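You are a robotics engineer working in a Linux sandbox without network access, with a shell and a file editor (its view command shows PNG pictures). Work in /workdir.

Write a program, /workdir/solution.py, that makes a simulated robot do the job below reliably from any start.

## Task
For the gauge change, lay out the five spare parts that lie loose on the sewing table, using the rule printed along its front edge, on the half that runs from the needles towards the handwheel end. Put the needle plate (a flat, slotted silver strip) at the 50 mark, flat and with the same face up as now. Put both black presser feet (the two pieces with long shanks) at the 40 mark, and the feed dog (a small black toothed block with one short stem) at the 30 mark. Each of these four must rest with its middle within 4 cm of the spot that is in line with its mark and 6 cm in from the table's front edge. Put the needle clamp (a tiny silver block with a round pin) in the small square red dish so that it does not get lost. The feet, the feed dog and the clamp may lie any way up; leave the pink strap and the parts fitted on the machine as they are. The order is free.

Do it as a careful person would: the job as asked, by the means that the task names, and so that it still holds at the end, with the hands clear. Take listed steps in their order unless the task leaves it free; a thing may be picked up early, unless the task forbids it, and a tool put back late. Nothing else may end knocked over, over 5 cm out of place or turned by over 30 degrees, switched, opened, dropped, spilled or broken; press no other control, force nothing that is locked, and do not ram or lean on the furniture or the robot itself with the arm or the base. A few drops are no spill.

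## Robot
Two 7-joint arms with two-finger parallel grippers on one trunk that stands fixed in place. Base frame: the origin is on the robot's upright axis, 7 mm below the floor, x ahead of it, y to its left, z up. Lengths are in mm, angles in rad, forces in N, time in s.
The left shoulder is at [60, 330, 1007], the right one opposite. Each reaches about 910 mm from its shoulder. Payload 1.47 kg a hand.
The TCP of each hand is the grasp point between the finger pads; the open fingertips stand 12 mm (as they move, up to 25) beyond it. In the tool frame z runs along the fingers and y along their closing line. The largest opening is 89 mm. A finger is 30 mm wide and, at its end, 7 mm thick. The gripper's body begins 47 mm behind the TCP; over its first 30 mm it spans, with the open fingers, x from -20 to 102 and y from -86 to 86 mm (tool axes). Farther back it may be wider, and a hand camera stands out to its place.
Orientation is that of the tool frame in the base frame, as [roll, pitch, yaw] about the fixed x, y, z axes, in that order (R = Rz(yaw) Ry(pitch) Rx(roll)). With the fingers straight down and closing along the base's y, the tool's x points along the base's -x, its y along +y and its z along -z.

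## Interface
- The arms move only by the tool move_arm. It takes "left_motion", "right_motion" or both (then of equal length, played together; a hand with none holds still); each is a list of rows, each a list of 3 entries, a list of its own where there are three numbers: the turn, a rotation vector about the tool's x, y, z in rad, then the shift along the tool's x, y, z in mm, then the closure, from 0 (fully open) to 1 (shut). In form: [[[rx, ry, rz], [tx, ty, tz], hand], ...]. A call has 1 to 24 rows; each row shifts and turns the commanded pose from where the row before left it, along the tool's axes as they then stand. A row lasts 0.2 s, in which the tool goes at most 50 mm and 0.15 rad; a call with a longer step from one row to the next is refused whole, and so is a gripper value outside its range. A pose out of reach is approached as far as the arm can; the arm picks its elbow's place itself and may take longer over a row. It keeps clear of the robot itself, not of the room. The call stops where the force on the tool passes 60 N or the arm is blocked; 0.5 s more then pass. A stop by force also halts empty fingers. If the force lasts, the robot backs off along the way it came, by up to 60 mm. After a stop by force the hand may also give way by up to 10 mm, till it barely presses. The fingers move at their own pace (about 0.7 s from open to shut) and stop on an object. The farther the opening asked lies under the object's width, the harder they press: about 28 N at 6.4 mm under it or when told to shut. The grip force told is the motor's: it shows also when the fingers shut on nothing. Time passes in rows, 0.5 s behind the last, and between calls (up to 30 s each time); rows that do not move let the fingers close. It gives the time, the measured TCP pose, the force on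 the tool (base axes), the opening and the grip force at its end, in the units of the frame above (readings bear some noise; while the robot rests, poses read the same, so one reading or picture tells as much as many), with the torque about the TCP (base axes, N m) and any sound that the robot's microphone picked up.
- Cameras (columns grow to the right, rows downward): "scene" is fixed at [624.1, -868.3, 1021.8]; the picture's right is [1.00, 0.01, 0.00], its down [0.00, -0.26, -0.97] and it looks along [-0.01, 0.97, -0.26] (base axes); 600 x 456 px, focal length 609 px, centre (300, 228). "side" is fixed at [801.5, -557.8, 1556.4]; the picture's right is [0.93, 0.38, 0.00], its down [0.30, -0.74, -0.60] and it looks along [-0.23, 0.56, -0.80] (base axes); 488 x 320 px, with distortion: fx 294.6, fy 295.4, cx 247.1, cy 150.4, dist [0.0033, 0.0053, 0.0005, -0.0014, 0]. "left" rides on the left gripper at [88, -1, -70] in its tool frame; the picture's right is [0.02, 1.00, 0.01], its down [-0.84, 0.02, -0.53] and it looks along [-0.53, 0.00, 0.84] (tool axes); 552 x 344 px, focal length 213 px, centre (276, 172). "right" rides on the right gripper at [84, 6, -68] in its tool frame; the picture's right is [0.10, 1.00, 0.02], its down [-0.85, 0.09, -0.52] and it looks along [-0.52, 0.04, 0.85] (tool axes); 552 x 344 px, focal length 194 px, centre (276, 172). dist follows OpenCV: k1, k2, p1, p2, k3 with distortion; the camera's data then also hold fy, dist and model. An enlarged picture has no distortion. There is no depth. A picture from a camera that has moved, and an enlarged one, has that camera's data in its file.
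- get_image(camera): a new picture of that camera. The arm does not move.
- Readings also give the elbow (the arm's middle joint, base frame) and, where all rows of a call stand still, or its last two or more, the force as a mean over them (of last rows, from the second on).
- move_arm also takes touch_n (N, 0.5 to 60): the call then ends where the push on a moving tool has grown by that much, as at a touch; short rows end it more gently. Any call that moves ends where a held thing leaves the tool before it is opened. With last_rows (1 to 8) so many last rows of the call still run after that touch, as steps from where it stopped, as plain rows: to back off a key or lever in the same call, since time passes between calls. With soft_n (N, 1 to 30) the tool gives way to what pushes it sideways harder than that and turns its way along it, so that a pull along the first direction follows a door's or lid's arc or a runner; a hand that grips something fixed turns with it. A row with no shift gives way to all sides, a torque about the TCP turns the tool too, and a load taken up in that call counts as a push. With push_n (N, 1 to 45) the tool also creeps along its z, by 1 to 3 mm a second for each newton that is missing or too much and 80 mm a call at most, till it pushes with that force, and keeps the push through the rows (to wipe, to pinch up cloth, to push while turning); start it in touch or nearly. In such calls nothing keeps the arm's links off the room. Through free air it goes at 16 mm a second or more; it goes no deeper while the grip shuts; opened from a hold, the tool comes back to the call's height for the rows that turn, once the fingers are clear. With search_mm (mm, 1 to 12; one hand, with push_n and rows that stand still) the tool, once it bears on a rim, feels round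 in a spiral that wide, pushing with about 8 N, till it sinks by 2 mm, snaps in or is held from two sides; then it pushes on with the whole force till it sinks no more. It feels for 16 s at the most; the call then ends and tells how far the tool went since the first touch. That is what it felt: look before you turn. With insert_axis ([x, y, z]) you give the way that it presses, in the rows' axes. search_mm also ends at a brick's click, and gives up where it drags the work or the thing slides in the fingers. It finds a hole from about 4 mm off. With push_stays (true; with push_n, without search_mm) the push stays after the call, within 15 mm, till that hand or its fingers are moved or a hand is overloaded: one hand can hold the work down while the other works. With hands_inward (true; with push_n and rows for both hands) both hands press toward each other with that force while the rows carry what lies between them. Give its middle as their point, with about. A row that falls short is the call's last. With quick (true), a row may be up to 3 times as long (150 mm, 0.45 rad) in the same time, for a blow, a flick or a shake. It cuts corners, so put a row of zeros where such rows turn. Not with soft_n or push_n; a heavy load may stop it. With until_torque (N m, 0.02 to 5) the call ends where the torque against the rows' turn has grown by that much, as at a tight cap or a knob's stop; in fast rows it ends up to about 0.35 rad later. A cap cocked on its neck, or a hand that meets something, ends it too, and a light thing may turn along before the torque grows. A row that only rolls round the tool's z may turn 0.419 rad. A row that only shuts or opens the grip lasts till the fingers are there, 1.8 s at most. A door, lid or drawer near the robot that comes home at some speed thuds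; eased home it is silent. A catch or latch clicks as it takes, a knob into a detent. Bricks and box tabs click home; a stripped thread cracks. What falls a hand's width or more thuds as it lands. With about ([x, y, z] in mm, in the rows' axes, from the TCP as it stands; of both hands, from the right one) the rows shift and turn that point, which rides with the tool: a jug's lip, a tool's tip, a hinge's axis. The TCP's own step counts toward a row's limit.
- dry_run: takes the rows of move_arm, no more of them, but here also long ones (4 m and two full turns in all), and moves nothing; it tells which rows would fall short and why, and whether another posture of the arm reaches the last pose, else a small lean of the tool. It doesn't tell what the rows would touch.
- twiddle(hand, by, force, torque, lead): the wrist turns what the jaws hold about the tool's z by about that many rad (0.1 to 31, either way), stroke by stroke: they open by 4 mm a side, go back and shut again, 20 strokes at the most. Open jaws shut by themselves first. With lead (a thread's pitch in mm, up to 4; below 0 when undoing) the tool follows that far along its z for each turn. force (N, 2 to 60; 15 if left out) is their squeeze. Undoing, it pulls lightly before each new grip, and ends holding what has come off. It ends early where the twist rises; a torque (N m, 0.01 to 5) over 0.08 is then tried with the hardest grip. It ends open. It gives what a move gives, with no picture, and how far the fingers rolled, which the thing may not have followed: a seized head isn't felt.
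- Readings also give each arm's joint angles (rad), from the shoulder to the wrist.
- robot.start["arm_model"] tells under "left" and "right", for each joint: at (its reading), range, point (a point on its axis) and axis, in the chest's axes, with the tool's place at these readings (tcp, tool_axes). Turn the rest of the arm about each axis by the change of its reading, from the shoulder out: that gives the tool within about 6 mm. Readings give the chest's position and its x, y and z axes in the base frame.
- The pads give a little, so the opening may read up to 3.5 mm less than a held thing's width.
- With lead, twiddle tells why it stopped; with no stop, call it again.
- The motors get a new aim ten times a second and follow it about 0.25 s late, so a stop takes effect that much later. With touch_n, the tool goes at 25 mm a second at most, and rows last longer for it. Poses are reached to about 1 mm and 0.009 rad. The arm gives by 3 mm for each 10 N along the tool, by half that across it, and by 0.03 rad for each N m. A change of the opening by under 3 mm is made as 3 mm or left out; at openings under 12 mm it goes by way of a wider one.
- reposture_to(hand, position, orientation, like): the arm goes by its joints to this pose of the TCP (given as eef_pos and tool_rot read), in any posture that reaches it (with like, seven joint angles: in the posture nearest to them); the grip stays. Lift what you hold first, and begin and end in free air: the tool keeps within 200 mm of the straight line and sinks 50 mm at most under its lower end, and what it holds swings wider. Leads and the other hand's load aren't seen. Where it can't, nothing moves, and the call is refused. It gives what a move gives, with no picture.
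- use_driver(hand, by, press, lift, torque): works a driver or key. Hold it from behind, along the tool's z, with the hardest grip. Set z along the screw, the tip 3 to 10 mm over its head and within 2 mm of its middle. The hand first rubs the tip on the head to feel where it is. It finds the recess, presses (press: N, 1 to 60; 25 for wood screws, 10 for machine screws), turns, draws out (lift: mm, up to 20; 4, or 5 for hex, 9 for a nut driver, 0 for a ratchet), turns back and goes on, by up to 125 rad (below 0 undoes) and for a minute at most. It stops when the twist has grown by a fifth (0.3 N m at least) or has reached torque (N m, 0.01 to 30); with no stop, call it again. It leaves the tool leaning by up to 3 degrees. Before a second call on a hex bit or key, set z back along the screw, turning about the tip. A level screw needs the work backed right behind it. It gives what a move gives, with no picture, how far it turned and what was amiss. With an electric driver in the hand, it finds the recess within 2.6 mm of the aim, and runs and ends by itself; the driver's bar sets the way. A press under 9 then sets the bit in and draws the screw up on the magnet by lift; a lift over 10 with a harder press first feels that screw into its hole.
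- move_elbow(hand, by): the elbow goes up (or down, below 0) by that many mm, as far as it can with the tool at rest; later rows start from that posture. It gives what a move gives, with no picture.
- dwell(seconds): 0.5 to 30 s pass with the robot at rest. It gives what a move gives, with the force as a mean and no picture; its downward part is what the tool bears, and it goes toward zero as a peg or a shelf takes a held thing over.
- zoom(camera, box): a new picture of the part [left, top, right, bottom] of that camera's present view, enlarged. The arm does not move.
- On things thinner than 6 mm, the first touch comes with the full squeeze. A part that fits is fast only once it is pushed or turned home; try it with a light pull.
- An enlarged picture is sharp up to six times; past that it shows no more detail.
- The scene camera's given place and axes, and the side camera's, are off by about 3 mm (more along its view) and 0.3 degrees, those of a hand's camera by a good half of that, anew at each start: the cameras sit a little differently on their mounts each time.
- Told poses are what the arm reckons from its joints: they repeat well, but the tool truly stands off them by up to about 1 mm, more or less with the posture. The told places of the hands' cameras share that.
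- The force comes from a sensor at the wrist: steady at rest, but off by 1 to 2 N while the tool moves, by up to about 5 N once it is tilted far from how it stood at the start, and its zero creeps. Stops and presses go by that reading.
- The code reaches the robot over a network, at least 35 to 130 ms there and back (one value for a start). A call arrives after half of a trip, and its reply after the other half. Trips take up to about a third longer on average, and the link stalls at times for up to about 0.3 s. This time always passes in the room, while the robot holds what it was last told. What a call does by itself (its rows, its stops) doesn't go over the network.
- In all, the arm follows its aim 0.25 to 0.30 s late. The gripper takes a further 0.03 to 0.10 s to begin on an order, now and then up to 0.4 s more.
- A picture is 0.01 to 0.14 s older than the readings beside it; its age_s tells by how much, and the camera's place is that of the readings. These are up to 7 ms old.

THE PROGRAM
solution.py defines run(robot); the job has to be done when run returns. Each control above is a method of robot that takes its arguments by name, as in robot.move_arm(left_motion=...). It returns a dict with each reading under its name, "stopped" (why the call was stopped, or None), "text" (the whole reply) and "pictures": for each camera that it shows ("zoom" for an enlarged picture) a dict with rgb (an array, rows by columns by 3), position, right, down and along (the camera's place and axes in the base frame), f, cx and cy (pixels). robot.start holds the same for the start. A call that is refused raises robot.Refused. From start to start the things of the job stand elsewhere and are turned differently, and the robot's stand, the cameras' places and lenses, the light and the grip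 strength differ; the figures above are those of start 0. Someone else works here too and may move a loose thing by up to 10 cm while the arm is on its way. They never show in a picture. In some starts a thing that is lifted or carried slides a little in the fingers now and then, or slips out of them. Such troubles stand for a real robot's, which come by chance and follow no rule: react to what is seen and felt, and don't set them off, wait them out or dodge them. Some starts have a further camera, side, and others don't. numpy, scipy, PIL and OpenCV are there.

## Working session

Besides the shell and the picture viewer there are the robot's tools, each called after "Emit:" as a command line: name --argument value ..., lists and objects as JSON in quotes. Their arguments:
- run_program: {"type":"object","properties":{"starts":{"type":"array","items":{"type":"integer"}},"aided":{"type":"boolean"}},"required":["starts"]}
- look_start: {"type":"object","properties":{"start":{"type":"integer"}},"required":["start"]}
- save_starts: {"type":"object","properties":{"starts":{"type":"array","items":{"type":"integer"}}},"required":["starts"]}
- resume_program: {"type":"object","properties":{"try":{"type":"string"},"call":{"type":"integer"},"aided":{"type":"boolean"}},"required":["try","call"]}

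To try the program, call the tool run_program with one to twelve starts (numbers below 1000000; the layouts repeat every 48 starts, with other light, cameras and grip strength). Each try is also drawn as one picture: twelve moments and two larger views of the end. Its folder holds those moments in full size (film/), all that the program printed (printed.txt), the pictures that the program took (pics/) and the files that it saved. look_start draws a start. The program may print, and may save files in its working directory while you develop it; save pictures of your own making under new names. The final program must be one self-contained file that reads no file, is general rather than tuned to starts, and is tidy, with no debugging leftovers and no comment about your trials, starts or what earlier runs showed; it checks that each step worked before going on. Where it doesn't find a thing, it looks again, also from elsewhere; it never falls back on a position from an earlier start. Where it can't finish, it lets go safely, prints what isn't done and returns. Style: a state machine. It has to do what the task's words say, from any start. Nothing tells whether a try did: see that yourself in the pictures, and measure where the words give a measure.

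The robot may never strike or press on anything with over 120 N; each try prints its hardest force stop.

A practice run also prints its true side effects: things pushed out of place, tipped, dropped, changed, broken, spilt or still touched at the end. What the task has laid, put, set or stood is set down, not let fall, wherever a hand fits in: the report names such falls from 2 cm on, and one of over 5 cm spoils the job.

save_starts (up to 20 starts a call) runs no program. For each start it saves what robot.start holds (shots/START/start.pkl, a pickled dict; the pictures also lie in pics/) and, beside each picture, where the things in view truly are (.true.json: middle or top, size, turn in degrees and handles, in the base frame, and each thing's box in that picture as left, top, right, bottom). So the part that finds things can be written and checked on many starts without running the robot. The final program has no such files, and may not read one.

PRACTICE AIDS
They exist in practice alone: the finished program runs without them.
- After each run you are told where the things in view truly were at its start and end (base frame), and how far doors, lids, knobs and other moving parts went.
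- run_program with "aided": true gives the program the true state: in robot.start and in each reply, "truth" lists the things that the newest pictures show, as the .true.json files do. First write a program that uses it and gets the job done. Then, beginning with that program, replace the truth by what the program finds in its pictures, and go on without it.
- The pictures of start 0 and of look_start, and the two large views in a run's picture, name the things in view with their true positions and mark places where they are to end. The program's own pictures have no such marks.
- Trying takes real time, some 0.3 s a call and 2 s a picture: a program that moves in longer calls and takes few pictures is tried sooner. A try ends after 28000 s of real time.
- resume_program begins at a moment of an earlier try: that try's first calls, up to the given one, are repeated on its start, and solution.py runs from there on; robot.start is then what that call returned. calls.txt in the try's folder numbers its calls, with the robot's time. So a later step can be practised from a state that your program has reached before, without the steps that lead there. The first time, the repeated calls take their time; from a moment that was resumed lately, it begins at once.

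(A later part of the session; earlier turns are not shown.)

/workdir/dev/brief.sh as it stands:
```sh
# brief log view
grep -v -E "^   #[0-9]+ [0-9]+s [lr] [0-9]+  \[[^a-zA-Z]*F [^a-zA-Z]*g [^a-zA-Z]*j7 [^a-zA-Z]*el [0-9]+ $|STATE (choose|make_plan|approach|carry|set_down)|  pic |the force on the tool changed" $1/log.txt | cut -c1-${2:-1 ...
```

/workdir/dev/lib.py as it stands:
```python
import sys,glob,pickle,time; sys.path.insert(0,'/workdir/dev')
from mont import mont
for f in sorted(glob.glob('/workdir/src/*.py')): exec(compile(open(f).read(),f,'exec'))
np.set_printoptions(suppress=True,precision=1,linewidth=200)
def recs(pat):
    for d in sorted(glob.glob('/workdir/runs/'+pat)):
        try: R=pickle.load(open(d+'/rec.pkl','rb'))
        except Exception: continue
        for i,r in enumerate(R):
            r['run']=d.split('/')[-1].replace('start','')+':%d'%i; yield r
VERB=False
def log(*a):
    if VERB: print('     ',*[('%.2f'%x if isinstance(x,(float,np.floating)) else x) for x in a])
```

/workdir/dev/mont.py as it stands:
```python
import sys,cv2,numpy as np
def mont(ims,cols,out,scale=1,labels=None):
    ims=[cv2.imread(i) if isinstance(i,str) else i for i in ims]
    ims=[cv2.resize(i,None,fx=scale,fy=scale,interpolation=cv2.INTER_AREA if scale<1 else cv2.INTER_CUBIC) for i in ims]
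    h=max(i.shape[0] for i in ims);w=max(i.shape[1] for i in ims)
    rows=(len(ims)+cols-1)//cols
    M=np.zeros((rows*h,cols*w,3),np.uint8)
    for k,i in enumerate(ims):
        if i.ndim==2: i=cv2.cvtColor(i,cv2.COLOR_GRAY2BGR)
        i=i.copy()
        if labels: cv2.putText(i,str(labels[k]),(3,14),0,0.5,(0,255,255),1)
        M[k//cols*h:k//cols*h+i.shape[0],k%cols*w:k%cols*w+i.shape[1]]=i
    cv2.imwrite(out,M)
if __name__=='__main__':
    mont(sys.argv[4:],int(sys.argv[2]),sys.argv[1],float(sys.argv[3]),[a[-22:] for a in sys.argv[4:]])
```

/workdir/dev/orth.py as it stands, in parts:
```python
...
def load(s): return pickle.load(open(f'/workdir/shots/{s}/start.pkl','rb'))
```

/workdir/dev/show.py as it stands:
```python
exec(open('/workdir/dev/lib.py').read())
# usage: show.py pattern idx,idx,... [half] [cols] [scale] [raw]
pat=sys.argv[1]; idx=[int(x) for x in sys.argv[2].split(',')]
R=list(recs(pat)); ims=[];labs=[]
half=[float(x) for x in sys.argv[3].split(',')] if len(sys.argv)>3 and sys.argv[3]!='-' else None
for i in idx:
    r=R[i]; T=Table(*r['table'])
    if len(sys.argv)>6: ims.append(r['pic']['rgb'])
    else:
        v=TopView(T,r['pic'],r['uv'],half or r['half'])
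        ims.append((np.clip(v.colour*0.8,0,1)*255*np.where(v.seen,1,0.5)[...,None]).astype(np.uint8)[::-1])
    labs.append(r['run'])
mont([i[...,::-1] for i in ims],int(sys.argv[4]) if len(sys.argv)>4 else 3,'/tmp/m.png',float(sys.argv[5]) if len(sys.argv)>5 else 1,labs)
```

Emit:
run_program --starts '[0,2,3,4]' --aided true

```text
start 0: the program ran to its end; ended at 326 s after 154 calls; force stops 0; side effects: none; picture: runs/010_start0/film.png
truly, at the start (base frame, mm): three eighths needle plate middle [712.0, -92.0, 726.0], turned 81.0 degrees; 50 cm mark of the table rule top [689.0, -346.0, 724.0], turned -93.0 degrees; three eighths outer presser foot middle [748.0, -18.0, 732.0], turned -91.0 degrees; 40 cm mark of the table rule top [694.0, -252.0, 724.0], turned -93.0 degrees; three eighths inner presser foot middle [728.0, -16.0, 739.0], turned -95.0 degrees; three eighths feed dog middle [723.0, 52.0, 728.0], turned -86.0 degrees; 30 cm mark of the table rule top [699.0, -158.0, 724.0], turned -93.0 degrees; three eighths needle clamp middle [754.0, 81.0, 727.0], turned -27.0 degrees; screw dish top [730.0, 410.0, 728.0], turned -49.0 degrees; bobbin winder lever middle [836.0, -218.0, 938.0], turned to 0.0 degrees (shut 0.0, open 25.0); reverse lever middle [792.0, -244.0, 789.0], turned to -0.0 degrees (shut 0.0, open 24.0); handwheel middle [836.0, -289.0, 875.0], turned to 0.0 degrees (shut 0.0, open 360.0); winder spindle middle [841.0, -193.0, 936.0], turned to 0.0 degrees (shut 0.0, open 360.0); thread take-up link middle [818.0, 96.0, 901.0], turned to 0.0 degrees (shut 0.0, open 52.0); right tension knob middle [799.0, 110.0, 838.0], turned to 0.0 degrees (shut -120.0, open 120.0); stitch length dial middle [781.0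, -155.0, 772.0], turned to 0.0 degrees (shut -192.0, open 135.0)
truly, at the end (base frame, mm): three eighths needle plate middle [694.0, -345.0, 726.0], turned 70.0 degrees; 50 cm mark of the table rule top [689.0, -346.0, 724.0], turned -93.0 degrees; three eighths outer presser foot middle [712.0, -227.0, 732.0], turned -90.0 degrees; 40 cm mark of the table rule top [694.0, -252.0, 724.0], turned -93.0 degrees; three eighths inner presser foot middle [700.0, -274.0, 732.0], turned 179.0 degrees; three eighths feed dog middle [704.0, -157.0, 728.0], turned -86.0 degrees; 30 cm mark of the table rule top [699.0, -158.0, 724.0], turned -93.0 degrees; screw dish top [730.0, 410.0, 728.0], turned -49.0 degrees
truly, parts that move: bobbin winder lever turns from 0 (shut) to 25 (open) degrees: 0 at the start, 0 to 0 on the way, 0 at the end; reverse lever turns from 0 (shut) to 24 (open) degrees: -0 at the start, -0 to -0 on the way, -0 at the end; handwheel turns from 0 (shut) to 360 (open) degrees: 0 at the start, 0 to 0 on the way, 0 at the end; winder spindle turns from 0 (shut) to 360 (open) degrees: 0 at the start, 0 to 0 on the way, 0 at the end; thread take-up link turns from 0 (shut) to 52 (open) degrees: 0 at the start, 0 to 0 on the way, 0 at the end; right tension knob turns from -120 (shut) to 120 (open) degrees: 0 at the start, 0 to 0 on the way, 0 at the end; stitch length dial turns from -192 (shut) to 135 (open) degrees: 0 at the start, 0 to 0 on the way, 0 at the end; three eighths presser foot sole turns from -4 (shut) to 27 (open) degrees: 27 at the start, 27 to 27 on the way, 27 at the end
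All five parts are laid out.

start 2: the program ran to its end; ended at 327 s after 159 calls; force stops 0; side effects: none; picture: runs/010_start2/film.png
truly, at the start (base frame, mm): three eighths needle plate middle [618.0, -86.0, 726.0], turned 171.0 degrees; 50 cm mark of the table rule top [651.0, -356.0, 725.0], turned -92.0 degrees; three eighths outer presser foot middle [702.0, -21.0, 733.0], turned -90.0 degrees; 40 cm mark of the table rule top [653.0, -260.0, 725.0], turned -92.0 degrees; three eighths inner presser foot middle [682.0, -19.0, 739.0], turned -93.0 degrees; three eighths feed dog middle [676.0, 49.0, 729.0], turned -85.0 degrees; 30 cm mark of the table rule top [656.0, -164.0, 725.0], turned -92.0 degrees; three eighths needle clamp middle [706.0, 80.0, 728.0], turned -26.0 degrees; screw dish top [838.0, 355.0, 729.0], turned 77.0 degrees; bobbin winder lever middle [797.0, -222.0, 942.0], turned to 0.0 degrees (shut 0.0, open 25.0); winder spindle middle [801.0, -197.0, 940.0], turned to 0.0 degrees (shut 0.0, open 360.0); reverse lever middle [753.0, -250.0, 791.0], turned to -0.0 degrees (shut 0.0, open 24.0); handwheel middle [798.0, -294.0, 878.0], turned to 0.0 degrees (shut 0.0, open 360.0); stitch length dial middle [740.0, -160.0, 774.0], turned to 0.0 degrees (shut -192.0, open 135.0); three eighths presser foot sole middle [678.0, -19.0, 738.0], turned to 27.0 degrees (shut -4.0, open 27.0); thread take-up link middle [771.0, 96.0, 905.0], turned to 0.0 degrees (shut 0.0, open 52.0)
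truly, at the end (base frame, mm): three eighths needle plate middle [656.0, -356.0, 726.0], turned 171.0 degrees; 50 cm mark of the table rule top [651.0, -356.0, 725.0], turned -92.0 degrees; three eighths outer presser foot middle [670.0, -232.0, 733.0], turned -83.0 degrees; 40 cm mark of the table rule top [653.0, -260.0, 725.0], turned -92.0 degrees; three eighths inner presser foot middle [659.0, -282.0, 732.0], turned 176.0 degrees; three eighths feed dog middle [663.0, -153.0, 729.0], turned -98.0 degrees; 30 cm mark of the table rule top [656.0, -164.0, 725.0], turned -92.0 degrees; three eighths needle clamp middle [837.0, 356.0, 732.0], turned -27.0 degrees; screw dish top [836.0, 357.0, 729.0], turned 77.0 degrees; three eighths presser foot sole middle [646.0, -233.0, 738.0], turned to 27.0 degrees (shut -4.0, open 27.0)
truly, parts that move: bobbin winder lever turns from 0 (shut) to 25 (open) degrees: 0 at the start, 0 to 0 on the way, 0 at the end; winder spindle turns from 0 (shut) to 360 (open) degrees: 0 at the start, 0 to 0 on the way, 0 at the end; reverse lever turns from 0 (shut) to 24 (open) degrees: -0 at the start, -0 to -0 on the way, -0 at the end; handwheel turns from 0 (shut) to 360 (open) degrees: 0 at the start, 0 to 0 on the way, 0 at the end; stitch length dial turns from -192 (shut) to 135 (open) degrees: 0 at the start, 0 to 0 on the way, 0 at the end; three eighths presser foot sole turns from -4 (shut) to 27 (open) degrees: 27 at the start, 27 to 27 on the way, 27 at the end; thread take-up link turns from 0 (shut) to 52 (open) degrees: 0 at the start, 0 to 0 on the way, 0 at the end; lamp key slides from 0 (shut) to 3 (open) mm: -0 at the start, -0 to -0 on the way, -0 at the end
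All five parts are laid out.

start 3: the program ran to its end; ended at 490 s after 248 calls; force stops 0; side effects: none; picture: runs/010_start3/film.png
truly, at the start (base frame, mm): three eighths needle plate middle [602.0, -58.0, 709.0], turned -156.0 degrees; 50 cm mark of the table rule top [603.0, -337.0, 708.0], turned -96.0 degrees; three eighths outer presser foot middle [677.0, -20.0, 715.0], turned -95.0 degrees; 40 cm mark of the table rule top [613.0, -246.0, 708.0], turned -96.0 degrees; three eighths inner presser foot middle [658.0, -18.0, 722.0], turned -98.0 degrees; three eighths feed dog middle [657.0, 49.0, 712.0], turned -89.0 degrees; 30 cm mark of the table rule top [622.0, -154.0, 708.0], turned -96.0 degrees; three eighths needle clamp middle [688.0, 76.0, 711.0], turned -30.0 degrees; screw dish top [699.0, 321.0, 711.0], turned 129.0 degrees; thread take-up link middle [751.0, 87.0, 880.0], turned to 0.0 degrees (shut 0.0, open 52.0); right tension knob middle [734.0, 101.0, 818.0], turned to 0.0 degrees (shut -120.0, open 120.0); left tension knob middle [738.0, 134.0, 811.0], turned to 0.0 degrees (shut -120.0, open 120.0); stitch key middle [738.0, 56.0, 831.0], slid to -0.0 (shut 0.0, open 3.0); lamp key middle [736.0, 37.0, 831.0], slid to -0.0 (shut 0.0, open 3.0); reverse lever middle [709.0, -244.0, 771.0], turned to -0.0 degrees (shut 0.0, open 24.0); bobbin winder lever middle [753.0, -220.0, 917.0], turned to 0.0 degrees (shut 0.0, open 25.0)
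truly, at the end (base frame, mm): three eighths needle plate middle [611.0, -338.0, 709.0], turned -156.0 degrees; 50 cm mark of the table rule top [603.0, -337.0, 708.0], turned -96.0 degrees; three eighths outer presser foot middle [634.0, -219.0, 715.0], turned -84.0 degrees; 40 cm mark of the table rule top [613.0, -246.0, 708.0], turned -96.0 degrees; three eighths inner presser foot middle [612.0, -268.0, 715.0], turned -95.0 degrees; three eighths feed dog middle [631.0, -155.0, 712.0], turned -103.0 degrees; 30 cm mark of the table rule top [622.0, -154.0, 708.0], turned -96.0 degrees; three eighths needle clamp middle [688.0, 76.0, 711.0], turned -30.0 degrees; screw dish top [699.0, 321.0, 711.0], turned 129.0 degrees; three eighths presser foot sole middle [611.0, -220.0, 720.0], turned to 26.4 degrees (shut -4.0, open 27.0); speed knob middle [731.0, -406.0, 730.0], turned to 0.0 degrees (shut -70.0, open 70.0)
truly, parts that move: thread take-up link turns from 0 (shut) to 52 (open) degrees: 0 at the start, 0 to 0 on the way, 0 at the end; right tension knob turns from -120 (shut) to 120 (open) degrees: 0 at the start, 0 to 0 on the way, 0 at the end; left tension knob turns from -120 (shut) to 120 (open) degrees: 0 at the start, 0 to 0 on the way, 0 at the end; stitch key slides from 0 (shut) to 3 (open) mm: -0 at the start, -0 to -0 on the way, -0 at the end; lamp key slides from 0 (shut) to 3 (open) mm: -0 at the start, -0 to -0 on the way, -0 at the end; reverse lever turns from 0 (shut) to 24 (open) degrees: -0 at the start, -0 to -0 on the way, -0 at the end; bobbin winder lever turns from 0 (shut) to 25 (open) degrees: 0 at the start, 0 to 0 on the way, 0 at the end; stitch length dial turns from -192 (shut) to 135 (open) degrees: 0 at the start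, 0 to 0 on the way, 0 at the end
Not done: needle clamp

start 4: the program ran to its end; ended at 381 s after 175 calls; force stops 0; side effects: none; picture: runs/010_start4/film.png
truly, at the start (base frame, mm): three eighths needle plate middle [658.0, -113.0, 728.0], turned -116.0 degrees; 50 cm mark of the table rule top [652.0, -401.0, 727.0], turned -94.0 degrees; three eighths outer presser foot middle [715.0, -70.0, 735.0], turned -92.0 degrees; 40 cm mark of the table rule top [658.0, -306.0, 727.0], turned -94.0 degrees; three eighths inner presser foot middle [696.0, -68.0, 741.0], turned -95.0 degrees; three eighths feed dog middle [691.0, 1.0, 731.0], turned -87.0 degrees; 30 cm mark of the table rule top [664.0, -211.0, 727.0], turned -94.0 degrees; three eighths needle clamp middle [723.0, 30.0, 730.0], turned -28.0 degrees; screw dish top [726.0, 416.0, 730.0], turned -29.0 degrees; thread take-up link middle [787.0, 44.0, 906.0], turned to 0.0 degrees (shut 0.0, open 52.0); right tension knob middle [769.0, 58.0, 841.0], turned to 0.0 degrees (shut -120.0, open 120.0); left tension knob middle [771.0, 92.0, 834.0], turned to 0.0 degrees (shut -120.0, open 120.0); stitch key middle [775.0, 11.0, 855.0], slid to -0.0 (shut 0.0, open 3.0); lamp key middle [773.0, -9.0, 855.0], slid to -0.0 (shut 0.0, open 3.0); three eighths presser foot sole middle [691.0, -67.0, 740.0], turned to 27.0 degrees (shut -4.0, open 27.0); bobbin winder lever middle [802.0, -273.0, 943.0], turned to 0.0 degrees (shut 0.0, open 25.0)
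truly, at the end (base frame, mm): three eighths needle plate middle [656.0, -401.0, 728.0], turned -115.0 degrees; 50 cm mark of the table rule top [652.0, -401.0, 727.0], turned -94.0 degrees; three eighths outer presser foot middle [675.0, -279.0, 735.0], turned -91.0 degrees; 40 cm mark of the table rule top [658.0, -306.0, 727.0], turned -94.0 degrees; three eighths inner presser foot middle [662.0, -329.0, 734.0], turned -171.0 degrees; three eighths feed dog middle [670.0, -209.0, 731.0], turned -100.0 degrees; 30 cm mark of the table rule top [664.0, -211.0, 727.0], turned -94.0 degrees; three eighths needle clamp middle [736.0, 423.0, 734.0], turned -29.0 degrees; screw dish top [727.0, 416.0, 730.0], turned -29.0 degrees; three eighths presser foot sole middle [651.0, -277.0, 740.0], turned to 27.0 degrees (shut -4.0, open 27.0)
truly, parts that move: thread take-up link turns from 0 (shut) to 52 (open) degrees: 0 at the start, 0 to 0 on the way, 0 at the end; right tension knob turns from -120 (shut) to 120 (open) degrees: 0 at the start, 0 to 0 on the way, 0 at the end; left tension knob turns from -120 (shut) to 120 (open) degrees: 0 at the start, 0 to 0 on the way, 0 at the end; stitch key slides from 0 (shut) to 3 (open) mm: -0 at the start, -0 to -0 on the way, -0 at the end; lamp key slides from 0 (shut) to 3 (open) mm: -0 at the start, -0 to -0 on the way, -0 at the end; three eighths presser foot sole turns from -4 (shut) to 27 (open) degrees: 27 at the start, 26.8 to 27 on the way, 27 at the end; bobbin winder lever turns from 0 (shut) to 25 (open) degrees: 0 at the start, 0 to 0 on the way, 0 at the end; winder spindle turns from 0 (shut) to 360 (open) degrees: 0 at the start, 0 to 0 on the way, 0 at the end
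All five parts are laid out.
```

```bash
cd /workdir; grep -H -E "RESULT|cpu|SHORT|NOPLAN|left the tool" runs/010*/log.txt | cut -c1-150; sh dev/brief.sh runs/010_start3 | grep -A32 -m1 "STATE inspect needle clamp"; grep -h "^plan" runs/010*/log.txt
```

```text
runs/010_start0/log.txt:RESULT OK plate 5 outer 31 inner 23 dog 5 clamp 0 calls 154
runs/010_start0/log.txt:cpu 52.96
runs/010_start2/log.txt:   #101 204s r 2  [670.0, 45.8, 754.9] F [-0.5, -0.9, 1.8] g 22.00 0.00 j7 -2.90 el 1078 stopped in row 2 (right hand): the he
runs/010_start2/log.txt:   #103 206s r 2  [670.5, 45.6, 756.0] F [-0.1, -0.2, 1.5] g 15.10 0.10 j7 -2.90 el 1078 stopped in row 2 (right hand): the he
runs/010_start2/log.txt:RESULT OK plate 5 outer 33 inner 23 dog 13 clamp 1 calls 159
runs/010_start2/log.txt:cpu 54.53
runs/010_start3/log.txt:SHORT [-31.5   5.    2.3] -4.22 [-0.8 -0.8]
runs/010_start3/log.txt:SHORT [-10.    3.2   0.8] -1.70 [-0.6 -1. ]
runs/010_start3/log.txt:SHORT [-33.2   4.6   2.8] -7.79 [-0.6 -0.4]
runs/010_start3/log.txt:SHORT [-16.    3.6   1.9] -4.28 [-0.5 -1.2]
runs/010_start3/log.txt:SHORT [11.4 62.8 -0.5] 0.39 [0.6 1.5]
runs/010_start3/log.txt:SHORT [12.3 63.2 -0.5] 0.33 [0.6 1.5]
runs/010_start3/log.txt:SHORT [ 15.8 163.1   2.6] 0.39 [-3.4  8.7]
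runs/010_start3/log.txt:SHORT [ 16.5 161.9   2.6] 0.40 [-3.6  8.7]
runs/010_start3/log.txt:RESULT BAD plate 8 outer 34 inner 22 dog 9 clamp 245 calls 248
runs/010_start3/log.txt:cpu 83.26
runs/010_start4/log.txt:   #32 77s r 24  [652.2, -278.1, 760.8] F [0.0, 0.1, -0.3] g 14.40 0.00 j7 -2.30 el 1183 stopped in row 14 (right hand): the h
runs/010_start4/log.txt:RESULT OK plate 4 outer 32 inner 23 dog 6 clamp 11 calls 175
runs/010_start4/log.txt:cpu 58.16
STATE inspect needle clamp
scores plate 0.40 [-74.   62.3] 0.40 [-72.8  95.9]
scores clamp 0.47 [-48.6  50. ] 0.42 [-48.5  50.9]
dish [-202.8   24.1    0.8   35.8] 2.10 24
metal 0.00
found {'needle c': [-49.0, 50.0], 'red dish': [-203.0, 24.0]}
scores plate 0.32 [-186.7   40.4] 0.28 [-187.5   43.2]
scores clamp 0.33 [-271.4  -19.7] 0.31 [-273.5  -19.9]
dish [-204.2   25.     0.8   36.5] 1.65 24
metal 0.00
found {'red dish': [-204.0, 25.0]}
scores plate 0.37 [-69.   62.6] 0.36 [-74.7  96.2]
scores clamp 0.50 [-49.1  49.8] 0.46 [-49.   50.7]
found {'needle c': [-49.0, 50.0]}
plan left cost 11.53 11.53 turn -15.00 yaw 335.83 335.83 lean [ 29.2 -13.1] [ 29.2 -13.1] w 22.32 28.32 to [-204.2   25. ] lift 15.00
   #127 269s l 24  [667.8, 172.9, 784.9] F [-0.2, -0.2, 0.4] g 28.70 0.00 j7 3.08 el 1215 left hand out of reach, approached as far as the arm can: row 23 (row 23: joint 1, 7 at its end (1 i
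SHORT [-31.5   5.    2.3] -4.22 [-0.8 -0.8]
   #129 271s l 3  [689.2, 170.8, 783.5] F [0.0, 0.3, 0.4] g 28.70 0.00 j7 3.07 el 1205 left hand out of reach, approached as far as the arm can: row 1 (row 1: joint 1, 7 at its end (1 is at 
SHORT [-10.    3.2   0.8] -1.70 [-0.6 -1. ]
   #130 272s l 3  [694.0, 171.2, 783.3] F [0.1, 0.3, 0.6] g 28.70 0.00 j7 3.08 el 1203 left hand out of reach, approached as far as the arm can: row 1 (row 1: joint 1, 7 at its end (1 is at 
STATE inspect needle clamp
scores plate 0.30 [-184.8   38.3] 0.28 [-187.2   43.1]
scores clamp 0.32 [-271.2  -19.5] 0.31 [-273.4  -19.8]
dish [-204.    24.8    0.8   36.4] 1.81 24
metal 0.00
found {'red dish': [-204.0, 25.0]}
scores plate 0.37 [-69.1  62.8] 0.36 [-68.1  62. ]
scores clamp 0.50 [-49.1  49.8] 0.39 [-49.   50.8]
found {'needle c': [-49.0, 50.0]}
plan left cost 13.00 13.00 turn -15.00 yaw 334.84 334.84 lean [ 29.  -13.6] [ 29.  -13.6] w 22.32 28.32 to [-204.    24.8] lift 15.00
still needle clamp 0.47 [ 0.8 -4.9] 1.82
STATE grasp needle clamp
   #141 295s l 21 {'touch_n': 2.5} [699.3, 170.0, 774.2] F [-0.2, -0.2, 0.9] g 28.40 0.10 j7 3.01 el 1195 left hand out of reach, approached as far as the arm can: row 3 (row 3: joint 1, 7 a
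plan right cost 0.56 0.56 turn 90.00 yaw 350.17 340.17 lean [ 3.9 -0.7] [ 3.8 -1.4] w 19.80 31.80 to [471.5   5.3] lift 8.00
plan right cost 0.84 0.84 turn 90.00 yaw 355.45 355.45 lean [12. -1.] [12. -1.] w 45.57 57.57 to [355.2   5.3] lift 26.22
plan right cost 0.56 0.56 turn 90.00 yaw 359.98 269.98 lean [ 8. -0.] [-0. -8.] w 16.61 28.61 to [399.2   5.3] lift 32.94
plan right cost 1.12 1.12 turn 90.00 yaw 365.44 365.44 lean [15.9  1.5] [15.9  1.5] w 24.64 36.64 to [282.9   5.3] lift 8.00
plan left cost 8.63 8.63 turn 20.00 yaw -7.44 22.56 lean [27.8 -3.6] [25.9 10.7] w 22.96 26.96 to [-286.     0.7] lift 19.00
plan right cost 0.00 0.00 turn 90.00 yaw 261.44 261.44 lean [-0. -0.] [0. 0.] w 20.13 32.13 to [479.4   4.4] lift 8.00
plan right cost 0.56 0.56 turn 90.00 yaw 354.45 354.45 lean [ 8.  -0.8] [ 8.  -0.8] w 45.55 57.55 to [361.5   4.4] lift 26.59
plan right cost 0.00 0.00 turn 90.00 yaw 366.89 266.89 lean [0. 0.] [0. 0.] w 18.18 30.18 to [405.5   4.4] lift 32.76
plan right cost 0.28 0.28 turn 90.00 yaw 369.17 359.17 lean [3.9 0.6] [ 4.  -0.1] w 27.28 39.28 to [287.6   4.4] lift 8.00
plan left cost 6.11 6.11 turn 65.00 yaw 38.57 38.57 lean [25. 20.] [25. 20.] w 17.54 25.54 to [-236.5  167.4] lift 19.00
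plan right cost 0.00 0.00 turn 90.00 yaw 114.53 114.53 lean [-0.  0.] [0. 0.] w 19.38 31.38 to [461.3   6.5] lift 8.00
plan right cost 0.56 0.56 turn 90.00 yaw 352.46 352.46 lean [ 7.9 -1. ] [ 7.9 -1. ] w 45.08 57.08 to [347.1   6.5] lift 25.79
plan right cost 0.00 0.00 turn 90.00 yaw 365.84 355.84 lean [0. 0.] [0. 0.] w 17.60 29.60 to [391.1   0.5] lift 31.68
plan right cost 0.00 0.00 turn 90.00 yaw 364.14 354.14 lean [0. 0.] [0. 0.] w 23.77 35.77 to [276.8   6.5] lift 8.00
plan left cost 11.53 11.53 turn -15.00 yaw 335.83 335.83 lean [ 29.2 -13.1] [ 29.2 -13.1] w 22.32 28.32 to [-204.2   25. ] lift 15.00
plan left cost 13.00 13.00 turn -15.00 yaw 334.84 334.84 lean [ 29.  -13.6] [ 29.  -13.6] w 22.32 28.32 to [-204.    24.8] lift 15.00
plan left cost 13.94 13.94 turn -15.00 yaw 337.02 337.02 lean [ 25.8 -10.9] [ 25.8 -10.9] w 22.32 28.32 to [-204.5   25. ] lift 15.00
plan left cost 16.96 16.96 turn -20.00 yaw 333.50 333.50 lean [ 28.6 -14.3] [ 28.6 -14.3] w 22.47 28.47 to [-204.2   25. ] lift 15.00
plan left cost 18.17 18.17 turn -20.00 yaw 334.64 334.64 lean [ 25.3 -12. ] [ 25.3 -12. ] w 22.47 26.47 to [-204.3   25.2] lift 15.00
plan left cost 18.23 18.23 turn 15.00 yaw 9.74 9.74 lean [31.5  5.4] [31.5  5.4] w 22.32 34.32 to [-204.3   25.1] lift 15.00
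plan left cost 19.21 19.21 turn -15.00 yaw 335.28 335.28 lean [ 29.1 -13.4] [ 29.1 -13.4] w 22.32 28.32 to [-204.2   24.9] lift 15.00
plan right cost 0.00 0.00 turn 90.00 yaw 334.14 334.14 lean [ 0. -0.] [0. 0.] w 20.20 32.20 to [480.9   4.2] lift 8.00
plan right cost 0.00 0.00 turn 90.00 yaw 335.35 335.35 lean [ 0. -0.] [0. 0.] w 20.20 32.20 to [480.9   4.2] lift 8.00
plan right cost 0.56 0.56 turn 90.00 yaw 356.47 346.47 lean [ 8.  -0.5] [ 7.8 -1.9] w 47.99 59.99 to [362.7   4.2] lift 26.65
plan right cost 0.00 0.00 turn 90.00 yaw 370.22 280.22 lean [0. 0.] [0. 0.] w 17.63 29.63 to [406.7   4.2] lift 32.85
plan right cost 0.00 0.00 turn 90.00 yaw 366.68 356.68 lean [0. 0.] [0. 0.] w 24.44 36.44 to [288.5   4.2] lift 8.00
plan left cost 3.73 3.73 turn 65.00 yaw 36.71 36.71 lean [25.7 19.1] [25.7 19.1] w 17.59 25.59 to [-342.1   17.7] lift 19.00
plan left cost 3.73 3.73 turn 65.00 yaw 36.71 36.71 lean [25.7 19.1] [25.7 19.1] w 17.59 25.59 to [-346.3   28.7] lift 15.00
```

```bash
cd /workdir && grep -B3 -A1 -E "SHORT \[(11| 15)" runs/010_start3/log.txt | cut -c1-250 | head -24; grep -E "pic.*(aim_at|look left)" runs/010_start3/log.txt | head -6;  grep -A2 -E "pic.*aim_at" runs/010_start[024]/log.txt; grep -E "^   #(2[6-9]|3[0-4]) " runs/010_start4/log.txt | cut -c1-130; python3 -c "
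import pickle
s=pickle.load(open('shots/3/start.pkl','rb'));print(s['arm_model']['left'])"
```

```text
metal 0.00
found {'red dish': [-204.0, 25.0]}
   #240 477s l 17  [567.8, -145.0, 833.3] F [0.0, 0.3, 0.5] g 88.70 0.10 j7 1.31 el 1041 left hand out of reach, approached as far as the arm can: row 14 (row 14: joint 1 at its end (1 is at the shoulder); short by 25.0
SHORT [11.4 62.8 -0.5] 0.39 [0.6 1.5]
   #241 479s l 4  [568.7, -144.6, 833.3] F [0.3, 0.1, 0.5] g 88.70 0.00 j7 1.31 el 1041 left hand out of reach, approached as far as the arm can: row 1 (row 1: joint 1 at its end (1 is at the shoulder); short by 32.0 m
--
   #242 480s l 4  [568.8, -144.5, 833.2] F [0.2, 0.2, 0.2] g 88.70 0.00 j7 1.31 el 1041 left hand out of reach, approached as far as the arm can: row 1 (row 1: joint 1 at its end (1 is at the shoulder); short by 32.0 m
  pic 67 look left [369.1   5. ] (150, 65) eye [259.2  10.8 213.7]
   #244 481s l 7  [568.8, -144.5, 833.3] F [0.2, 0.2, 0.1] g 88.70 0.10 j7 1.31 el 1041 left hand out of reach, approached as far as the arm can: row 1 (row 1: joint 1 at its end (1 is at the shoulder); short by 32.0 m
SHORT [ 15.8 163.1   2.6] 0.39 [-3.4  8.7]
   #245 482s l 7  [569.5, -145.7, 833.3] F [0.2, 0.3, 0.3] g 88.70 0.00 j7 1.31 el 1041 left hand out of reach, approached as far as the arm can: row 1 (row 1: joint 1 at its end (1 is at the shoulder); short by 33.0 m
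  pic 30 look left [-239.9   64.6] (210, 150) eye [-285.5   65.7  303.2]
  pic 31 look left [-239.9   64.6] (210, 150) eye [-197.3   64.4  304.3]
  pic 32 look left [-202.8   24.1] (85, 85) eye [-158.9   24.   203.8]
  pic 33 look left [-202.8   24.1] (85, 85) eye [-249.    24.2  204.6]
  pic 34 look left [-48.6  50.4] (80, 58) eye [-94.8  51.6 203.2]
  pic 35 look left [-48.6  50.4] (80, 58) eye [ -5.2  10.3 204. ]
runs/010_start0/log.txt:  pic 36 aim_at_dish left [-286.     0.7] (170, 170) eye [-237.5  -98.7   69. ]
runs/010_start0/log.txt-dish [-287.4    1.9    0.8   33.4] 51.44 23
runs/010_start0/log.txt-aim [-1.4  1.1]
--
runs/010_start2/log.txt:  pic 36 aim_at_dish left [-236.5  167.4] (170, 170) eye [-150.5   75.9   52.5]
runs/010_start2/log.txt-dish [-239.9  169.3    1.4   34.9] 106.23 24
runs/010_start2/log.txt-aim [-3.4  1.9]
--
runs/010_start4/log.txt:  pic 41 aim_at_dish left [-342.1   17.7] (170, 170) eye [-256.6  -71.9   61.8]
runs/010_start4/log.txt-dish [-346.3   28.7   -0.4   37.9] 74.70 24
runs/010_start4/log.txt-aim [-4.2 11. ]
--
runs/010_start4/log.txt:  pic 42 aim_at_dish left [-346.3   28.7] (170, 170) eye [-260.4  -58.2   62.6]
runs/010_start4/log.txt-dish [-346.6   27.9   -0.4   38.4] 40.05 23
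runs/010_start4/log.txt-aim [-0.4 -0.8]
   #27 64s r 21 {'touch_n': 2.5} [658.3, -113.3, 751.7] F [-0.2, -0.2, 0.5] g 32.00 0.20 j7 -2.06 el 1148 stopped in row 14 (right
   #28 65s r 10 {'touch_n': 2.5} [657.3, -112.3, 751.8] F [0.0, 0.0, 0.2] g 32.00 0.20 j7 -2.04 el 1150 stopped in row 3 (right ha
   #29 71s r 2  [657.3, -112.3, 752.2] F [-0.1, -0.1, 1.2] g 19.60 3.90 j7 -2.04 el 1150 
   #30 72s r 2  [657.4, -112.2, 752.2] F [-0.4, -0.3, 2.6] g 19.60 21.50 j7 -2.04 el 1150 
   #31 74s r 6  [657.5, -113.3, 759.6] F [-0.2, 0.0, -0.6] g 19.60 21.60 j7 -2.05 el 1154 
   #32 77s r 24  [652.2, -278.1, 760.8] F [0.0, 0.1, -0.3] g 14.40 0.00 j7 -2.30 el 1183 stopped in row 14 (right hand): the held 
   #33 79s r 6  [651.6, -277.7, 803.2] F [0.2, 0.0, 0.0] g 14.40 0.10 j7 -2.32 el 1202 
   #34 84s r 22  [598.1, -254.1, 831.5] F [0.1, -0.1, 0.1] g 88.40 0.10 j7 -0.07 el 1274 
{'at': [1.44217, -0.52552, -0.8793, 2.1752, -0.40858, 1.34006, -2.40873], 'range': [[-3.05433, 3.05433], [-2.02458, 2.05949], [-3.05433, 3.05433], [-0.05236, 3.15905], [-3.05433, 3.05433], [-1.65806, 3.10669], [-3.05433, 3.05433]], 'point': [[60.0, 330.0, 0.0], [60.0, 330.0, 0.0], [41.1, 475.8, 253.5], [85.0, 452.3, 270.3], [365.4, 241.1, 261.3], [365.4, 241.1, 261.3], [421.9, 190.2, 164.4]], 'axis': [[0.0, 0.0, -1.0], [0.9917, 0.1283, 0.0], [0.0644, -0.4976, -0.865], [0.547, 0.7426, -0.3864], [-0.7234, 0.6516, 0.2283], [0.6694, 0.7429, 0.0005], [-0.0006, -0.0001, 1.0]], 'slides': [False, False, False, False, False, False, False], 'tcp': [422.0, 190.2, 14.6], 'tool_axes': [[-1.0, 0.0005, -0.0006], [0.0005, 1.0, 0.0001], [0.0006, 0.0001, -1.0]]}
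```

```bash
cd /workdir && python3 -c "
import pickle,numpy as np
np.set_printoptions(precision=1,suppress=True,linewidth=200)
for i in range(0,36,2):
    s=pickle.load(open('shots/%d/start.pkl'%i,'rb'));print(i,np.array(s['left_joint angles']),np.array(s['right_joint angles']))
print(s['arm_model']['right'])"; grep -h -i -A3 "dry" runs/00[345]*/printed.txt | head -12 | cut -c1-300;  grep -h "dry_run" -A4 runs/00[345]*/solution.py | head -20; python3 dev/show.py '010_start3' 34,35 40,40 4 1.7; cp /tmp/m.png /tmp/a.png;  python3 dev/show.py '010_start4' 41,42 80,80 4 0.85; python3 dev/mont.py /tmp/m.png 2 1 /tmp/a.png /tmp/m.png
```

```text
0 [ 0.8 -0.2 -0.3  2.1 -0.1  1.2 -2.6] [ 1.4 -0.6 -1.1  2.2 -0.6  1.3 -2.5]
2 [ 0.6 -0.1 -0.1  2.1 -0.   1.1 -2.6] [-1.   0.5  1.4  1.9 -0.5  1.2 -2.6]
4 [ 0.6 -0.1 -0.1  2.1 -0.   1.2 -2.6] [ 1.1 -0.5 -0.7  2.2 -0.3  1.4 -2.5]
6 [ 0.9 -0.2 -0.7  2.2 -0.1  1.1 -2.8] [ 1.7 -0.6 -1.3  2.1 -0.6  1.3 -2.5]
8 [-0.2  0.3  0.5  1.7 -0.1  1.2 -2.8] [-1.   0.5  1.3  1.9 -0.6  1.2 -2.6]
10 [ 0.8 -0.2 -0.3  2.1 -0.1  1.2 -2.6] [-1.   0.5  1.3  1.9 -0.5  1.1 -2.5]
12 [ 1.1 -0.5 -0.4  2.  -0.2  1.5 -2.4] [ 1.7 -0.6 -1.4  1.9 -0.6  1.4 -2.6]
14 [ 0.9 -0.2 -0.4  2.2 -0.1  1.2 -2.6] [-0.8  0.5  1.3  1.9 -0.5  1.2 -2.5]
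16 [ 2.2 -0.8 -1.6  1.6 -0.8  1.5 -2.5] [ 1.2 -0.4 -0.7  2.2 -0.2  1.3 -2.5]
18 [ 1.5 -0.8 -1.   2.1 -0.7  1.5 -2.4] [ 1.2 -0.3 -0.6  2.1 -0.2  1.3 -2.6]
20 [ 1.3 -0.4 -0.8  2.2 -0.3  1.3 -2.5] [ 1.8 -0.7 -1.4  1.9 -0.7  1.5 -2.6]
22 [ 0.7 -0.1 -0.2  2.1 -0.   1.2 -2.6] [ 1.9 -0.9 -1.3  1.9 -0.9  1.6 -2.4]
24 [ 0.4 -0.1 -0.1  2.1 -0.   1.2 -2.8] [ 1.2 -0.4 -0.7  2.1 -0.2  1.3 -2.5]
26 [-1.3 -0.3  0.8  2.   0.2  1.3  2.6] [ 0.6  0.2  0.1  1.6 -0.   1.4 -2.4]
28 [ 0.8 -0.3 -0.2  1.9 -0.   1.5 -2.5] [ 1.1 -0.5 -0.4  2.1 -0.2  1.5 -2.4]
30 [ 1.3 -0.4 -0.7  2.1 -0.3  1.3 -2.5] [ 1.1 -0.3 -0.6  2.1 -0.2  1.3 -2.6]
32 [ 0.8 -0.2 -0.4  2.1 -0.1  1.2 -2.6] [ 1.5 -0.5 -1.1  2.2 -0.5  1.2 -2.5]
34 [ 0.9 -0.3 -0.2  2.  -0.1  1.4 -2.5] [ 1.2 -0.8 -0.8  2.2 -0.6  1.6 -2.6]
{'at': [1.19258, -0.77458, -0.84648, 2.16822, -0.55309, 1.55055, -2.61555], 'range': [[-3.05433, 3.05433], [-2.02458, 2.05949], [-3.05433, 3.05433], [-0.05236, 3.15905], [-3.05433, 3.05433], [-1.65806, 3.10669], [-3.05433, 3.05433]], 'point': [[60.0, -330.0, 0.0], [60.0, -330.0, 0.0], [-15.7, -520.4, 209.4], [30.1, -511.8, 233.8], [347.8, -374.8, 293.3], [347.8, -374.8, 293.3], [413.8, -336.8, 196.4]], 'axis': [[0.0, 0.0, 1.0], [-0.9293, 0.3692, 0.0], [-0.2582, -0.6499, 0.7148], [-0.4182, 0.7421, 0.5238], [0.8653, 0.5009, -0.0189], [-0.501, 0.8654, -0.0017], [0.002, -0.0008, -1.0]], 'slides': [False, False, False, False, False, False, False], 'tcp': [414.1, -336.9, 46.6], 'tool_axes': [[-1.0, 0.0012, -0.002], [0.0012, 1.0, -0.0008], [0.002, -0.0008, -1.0]]}
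```

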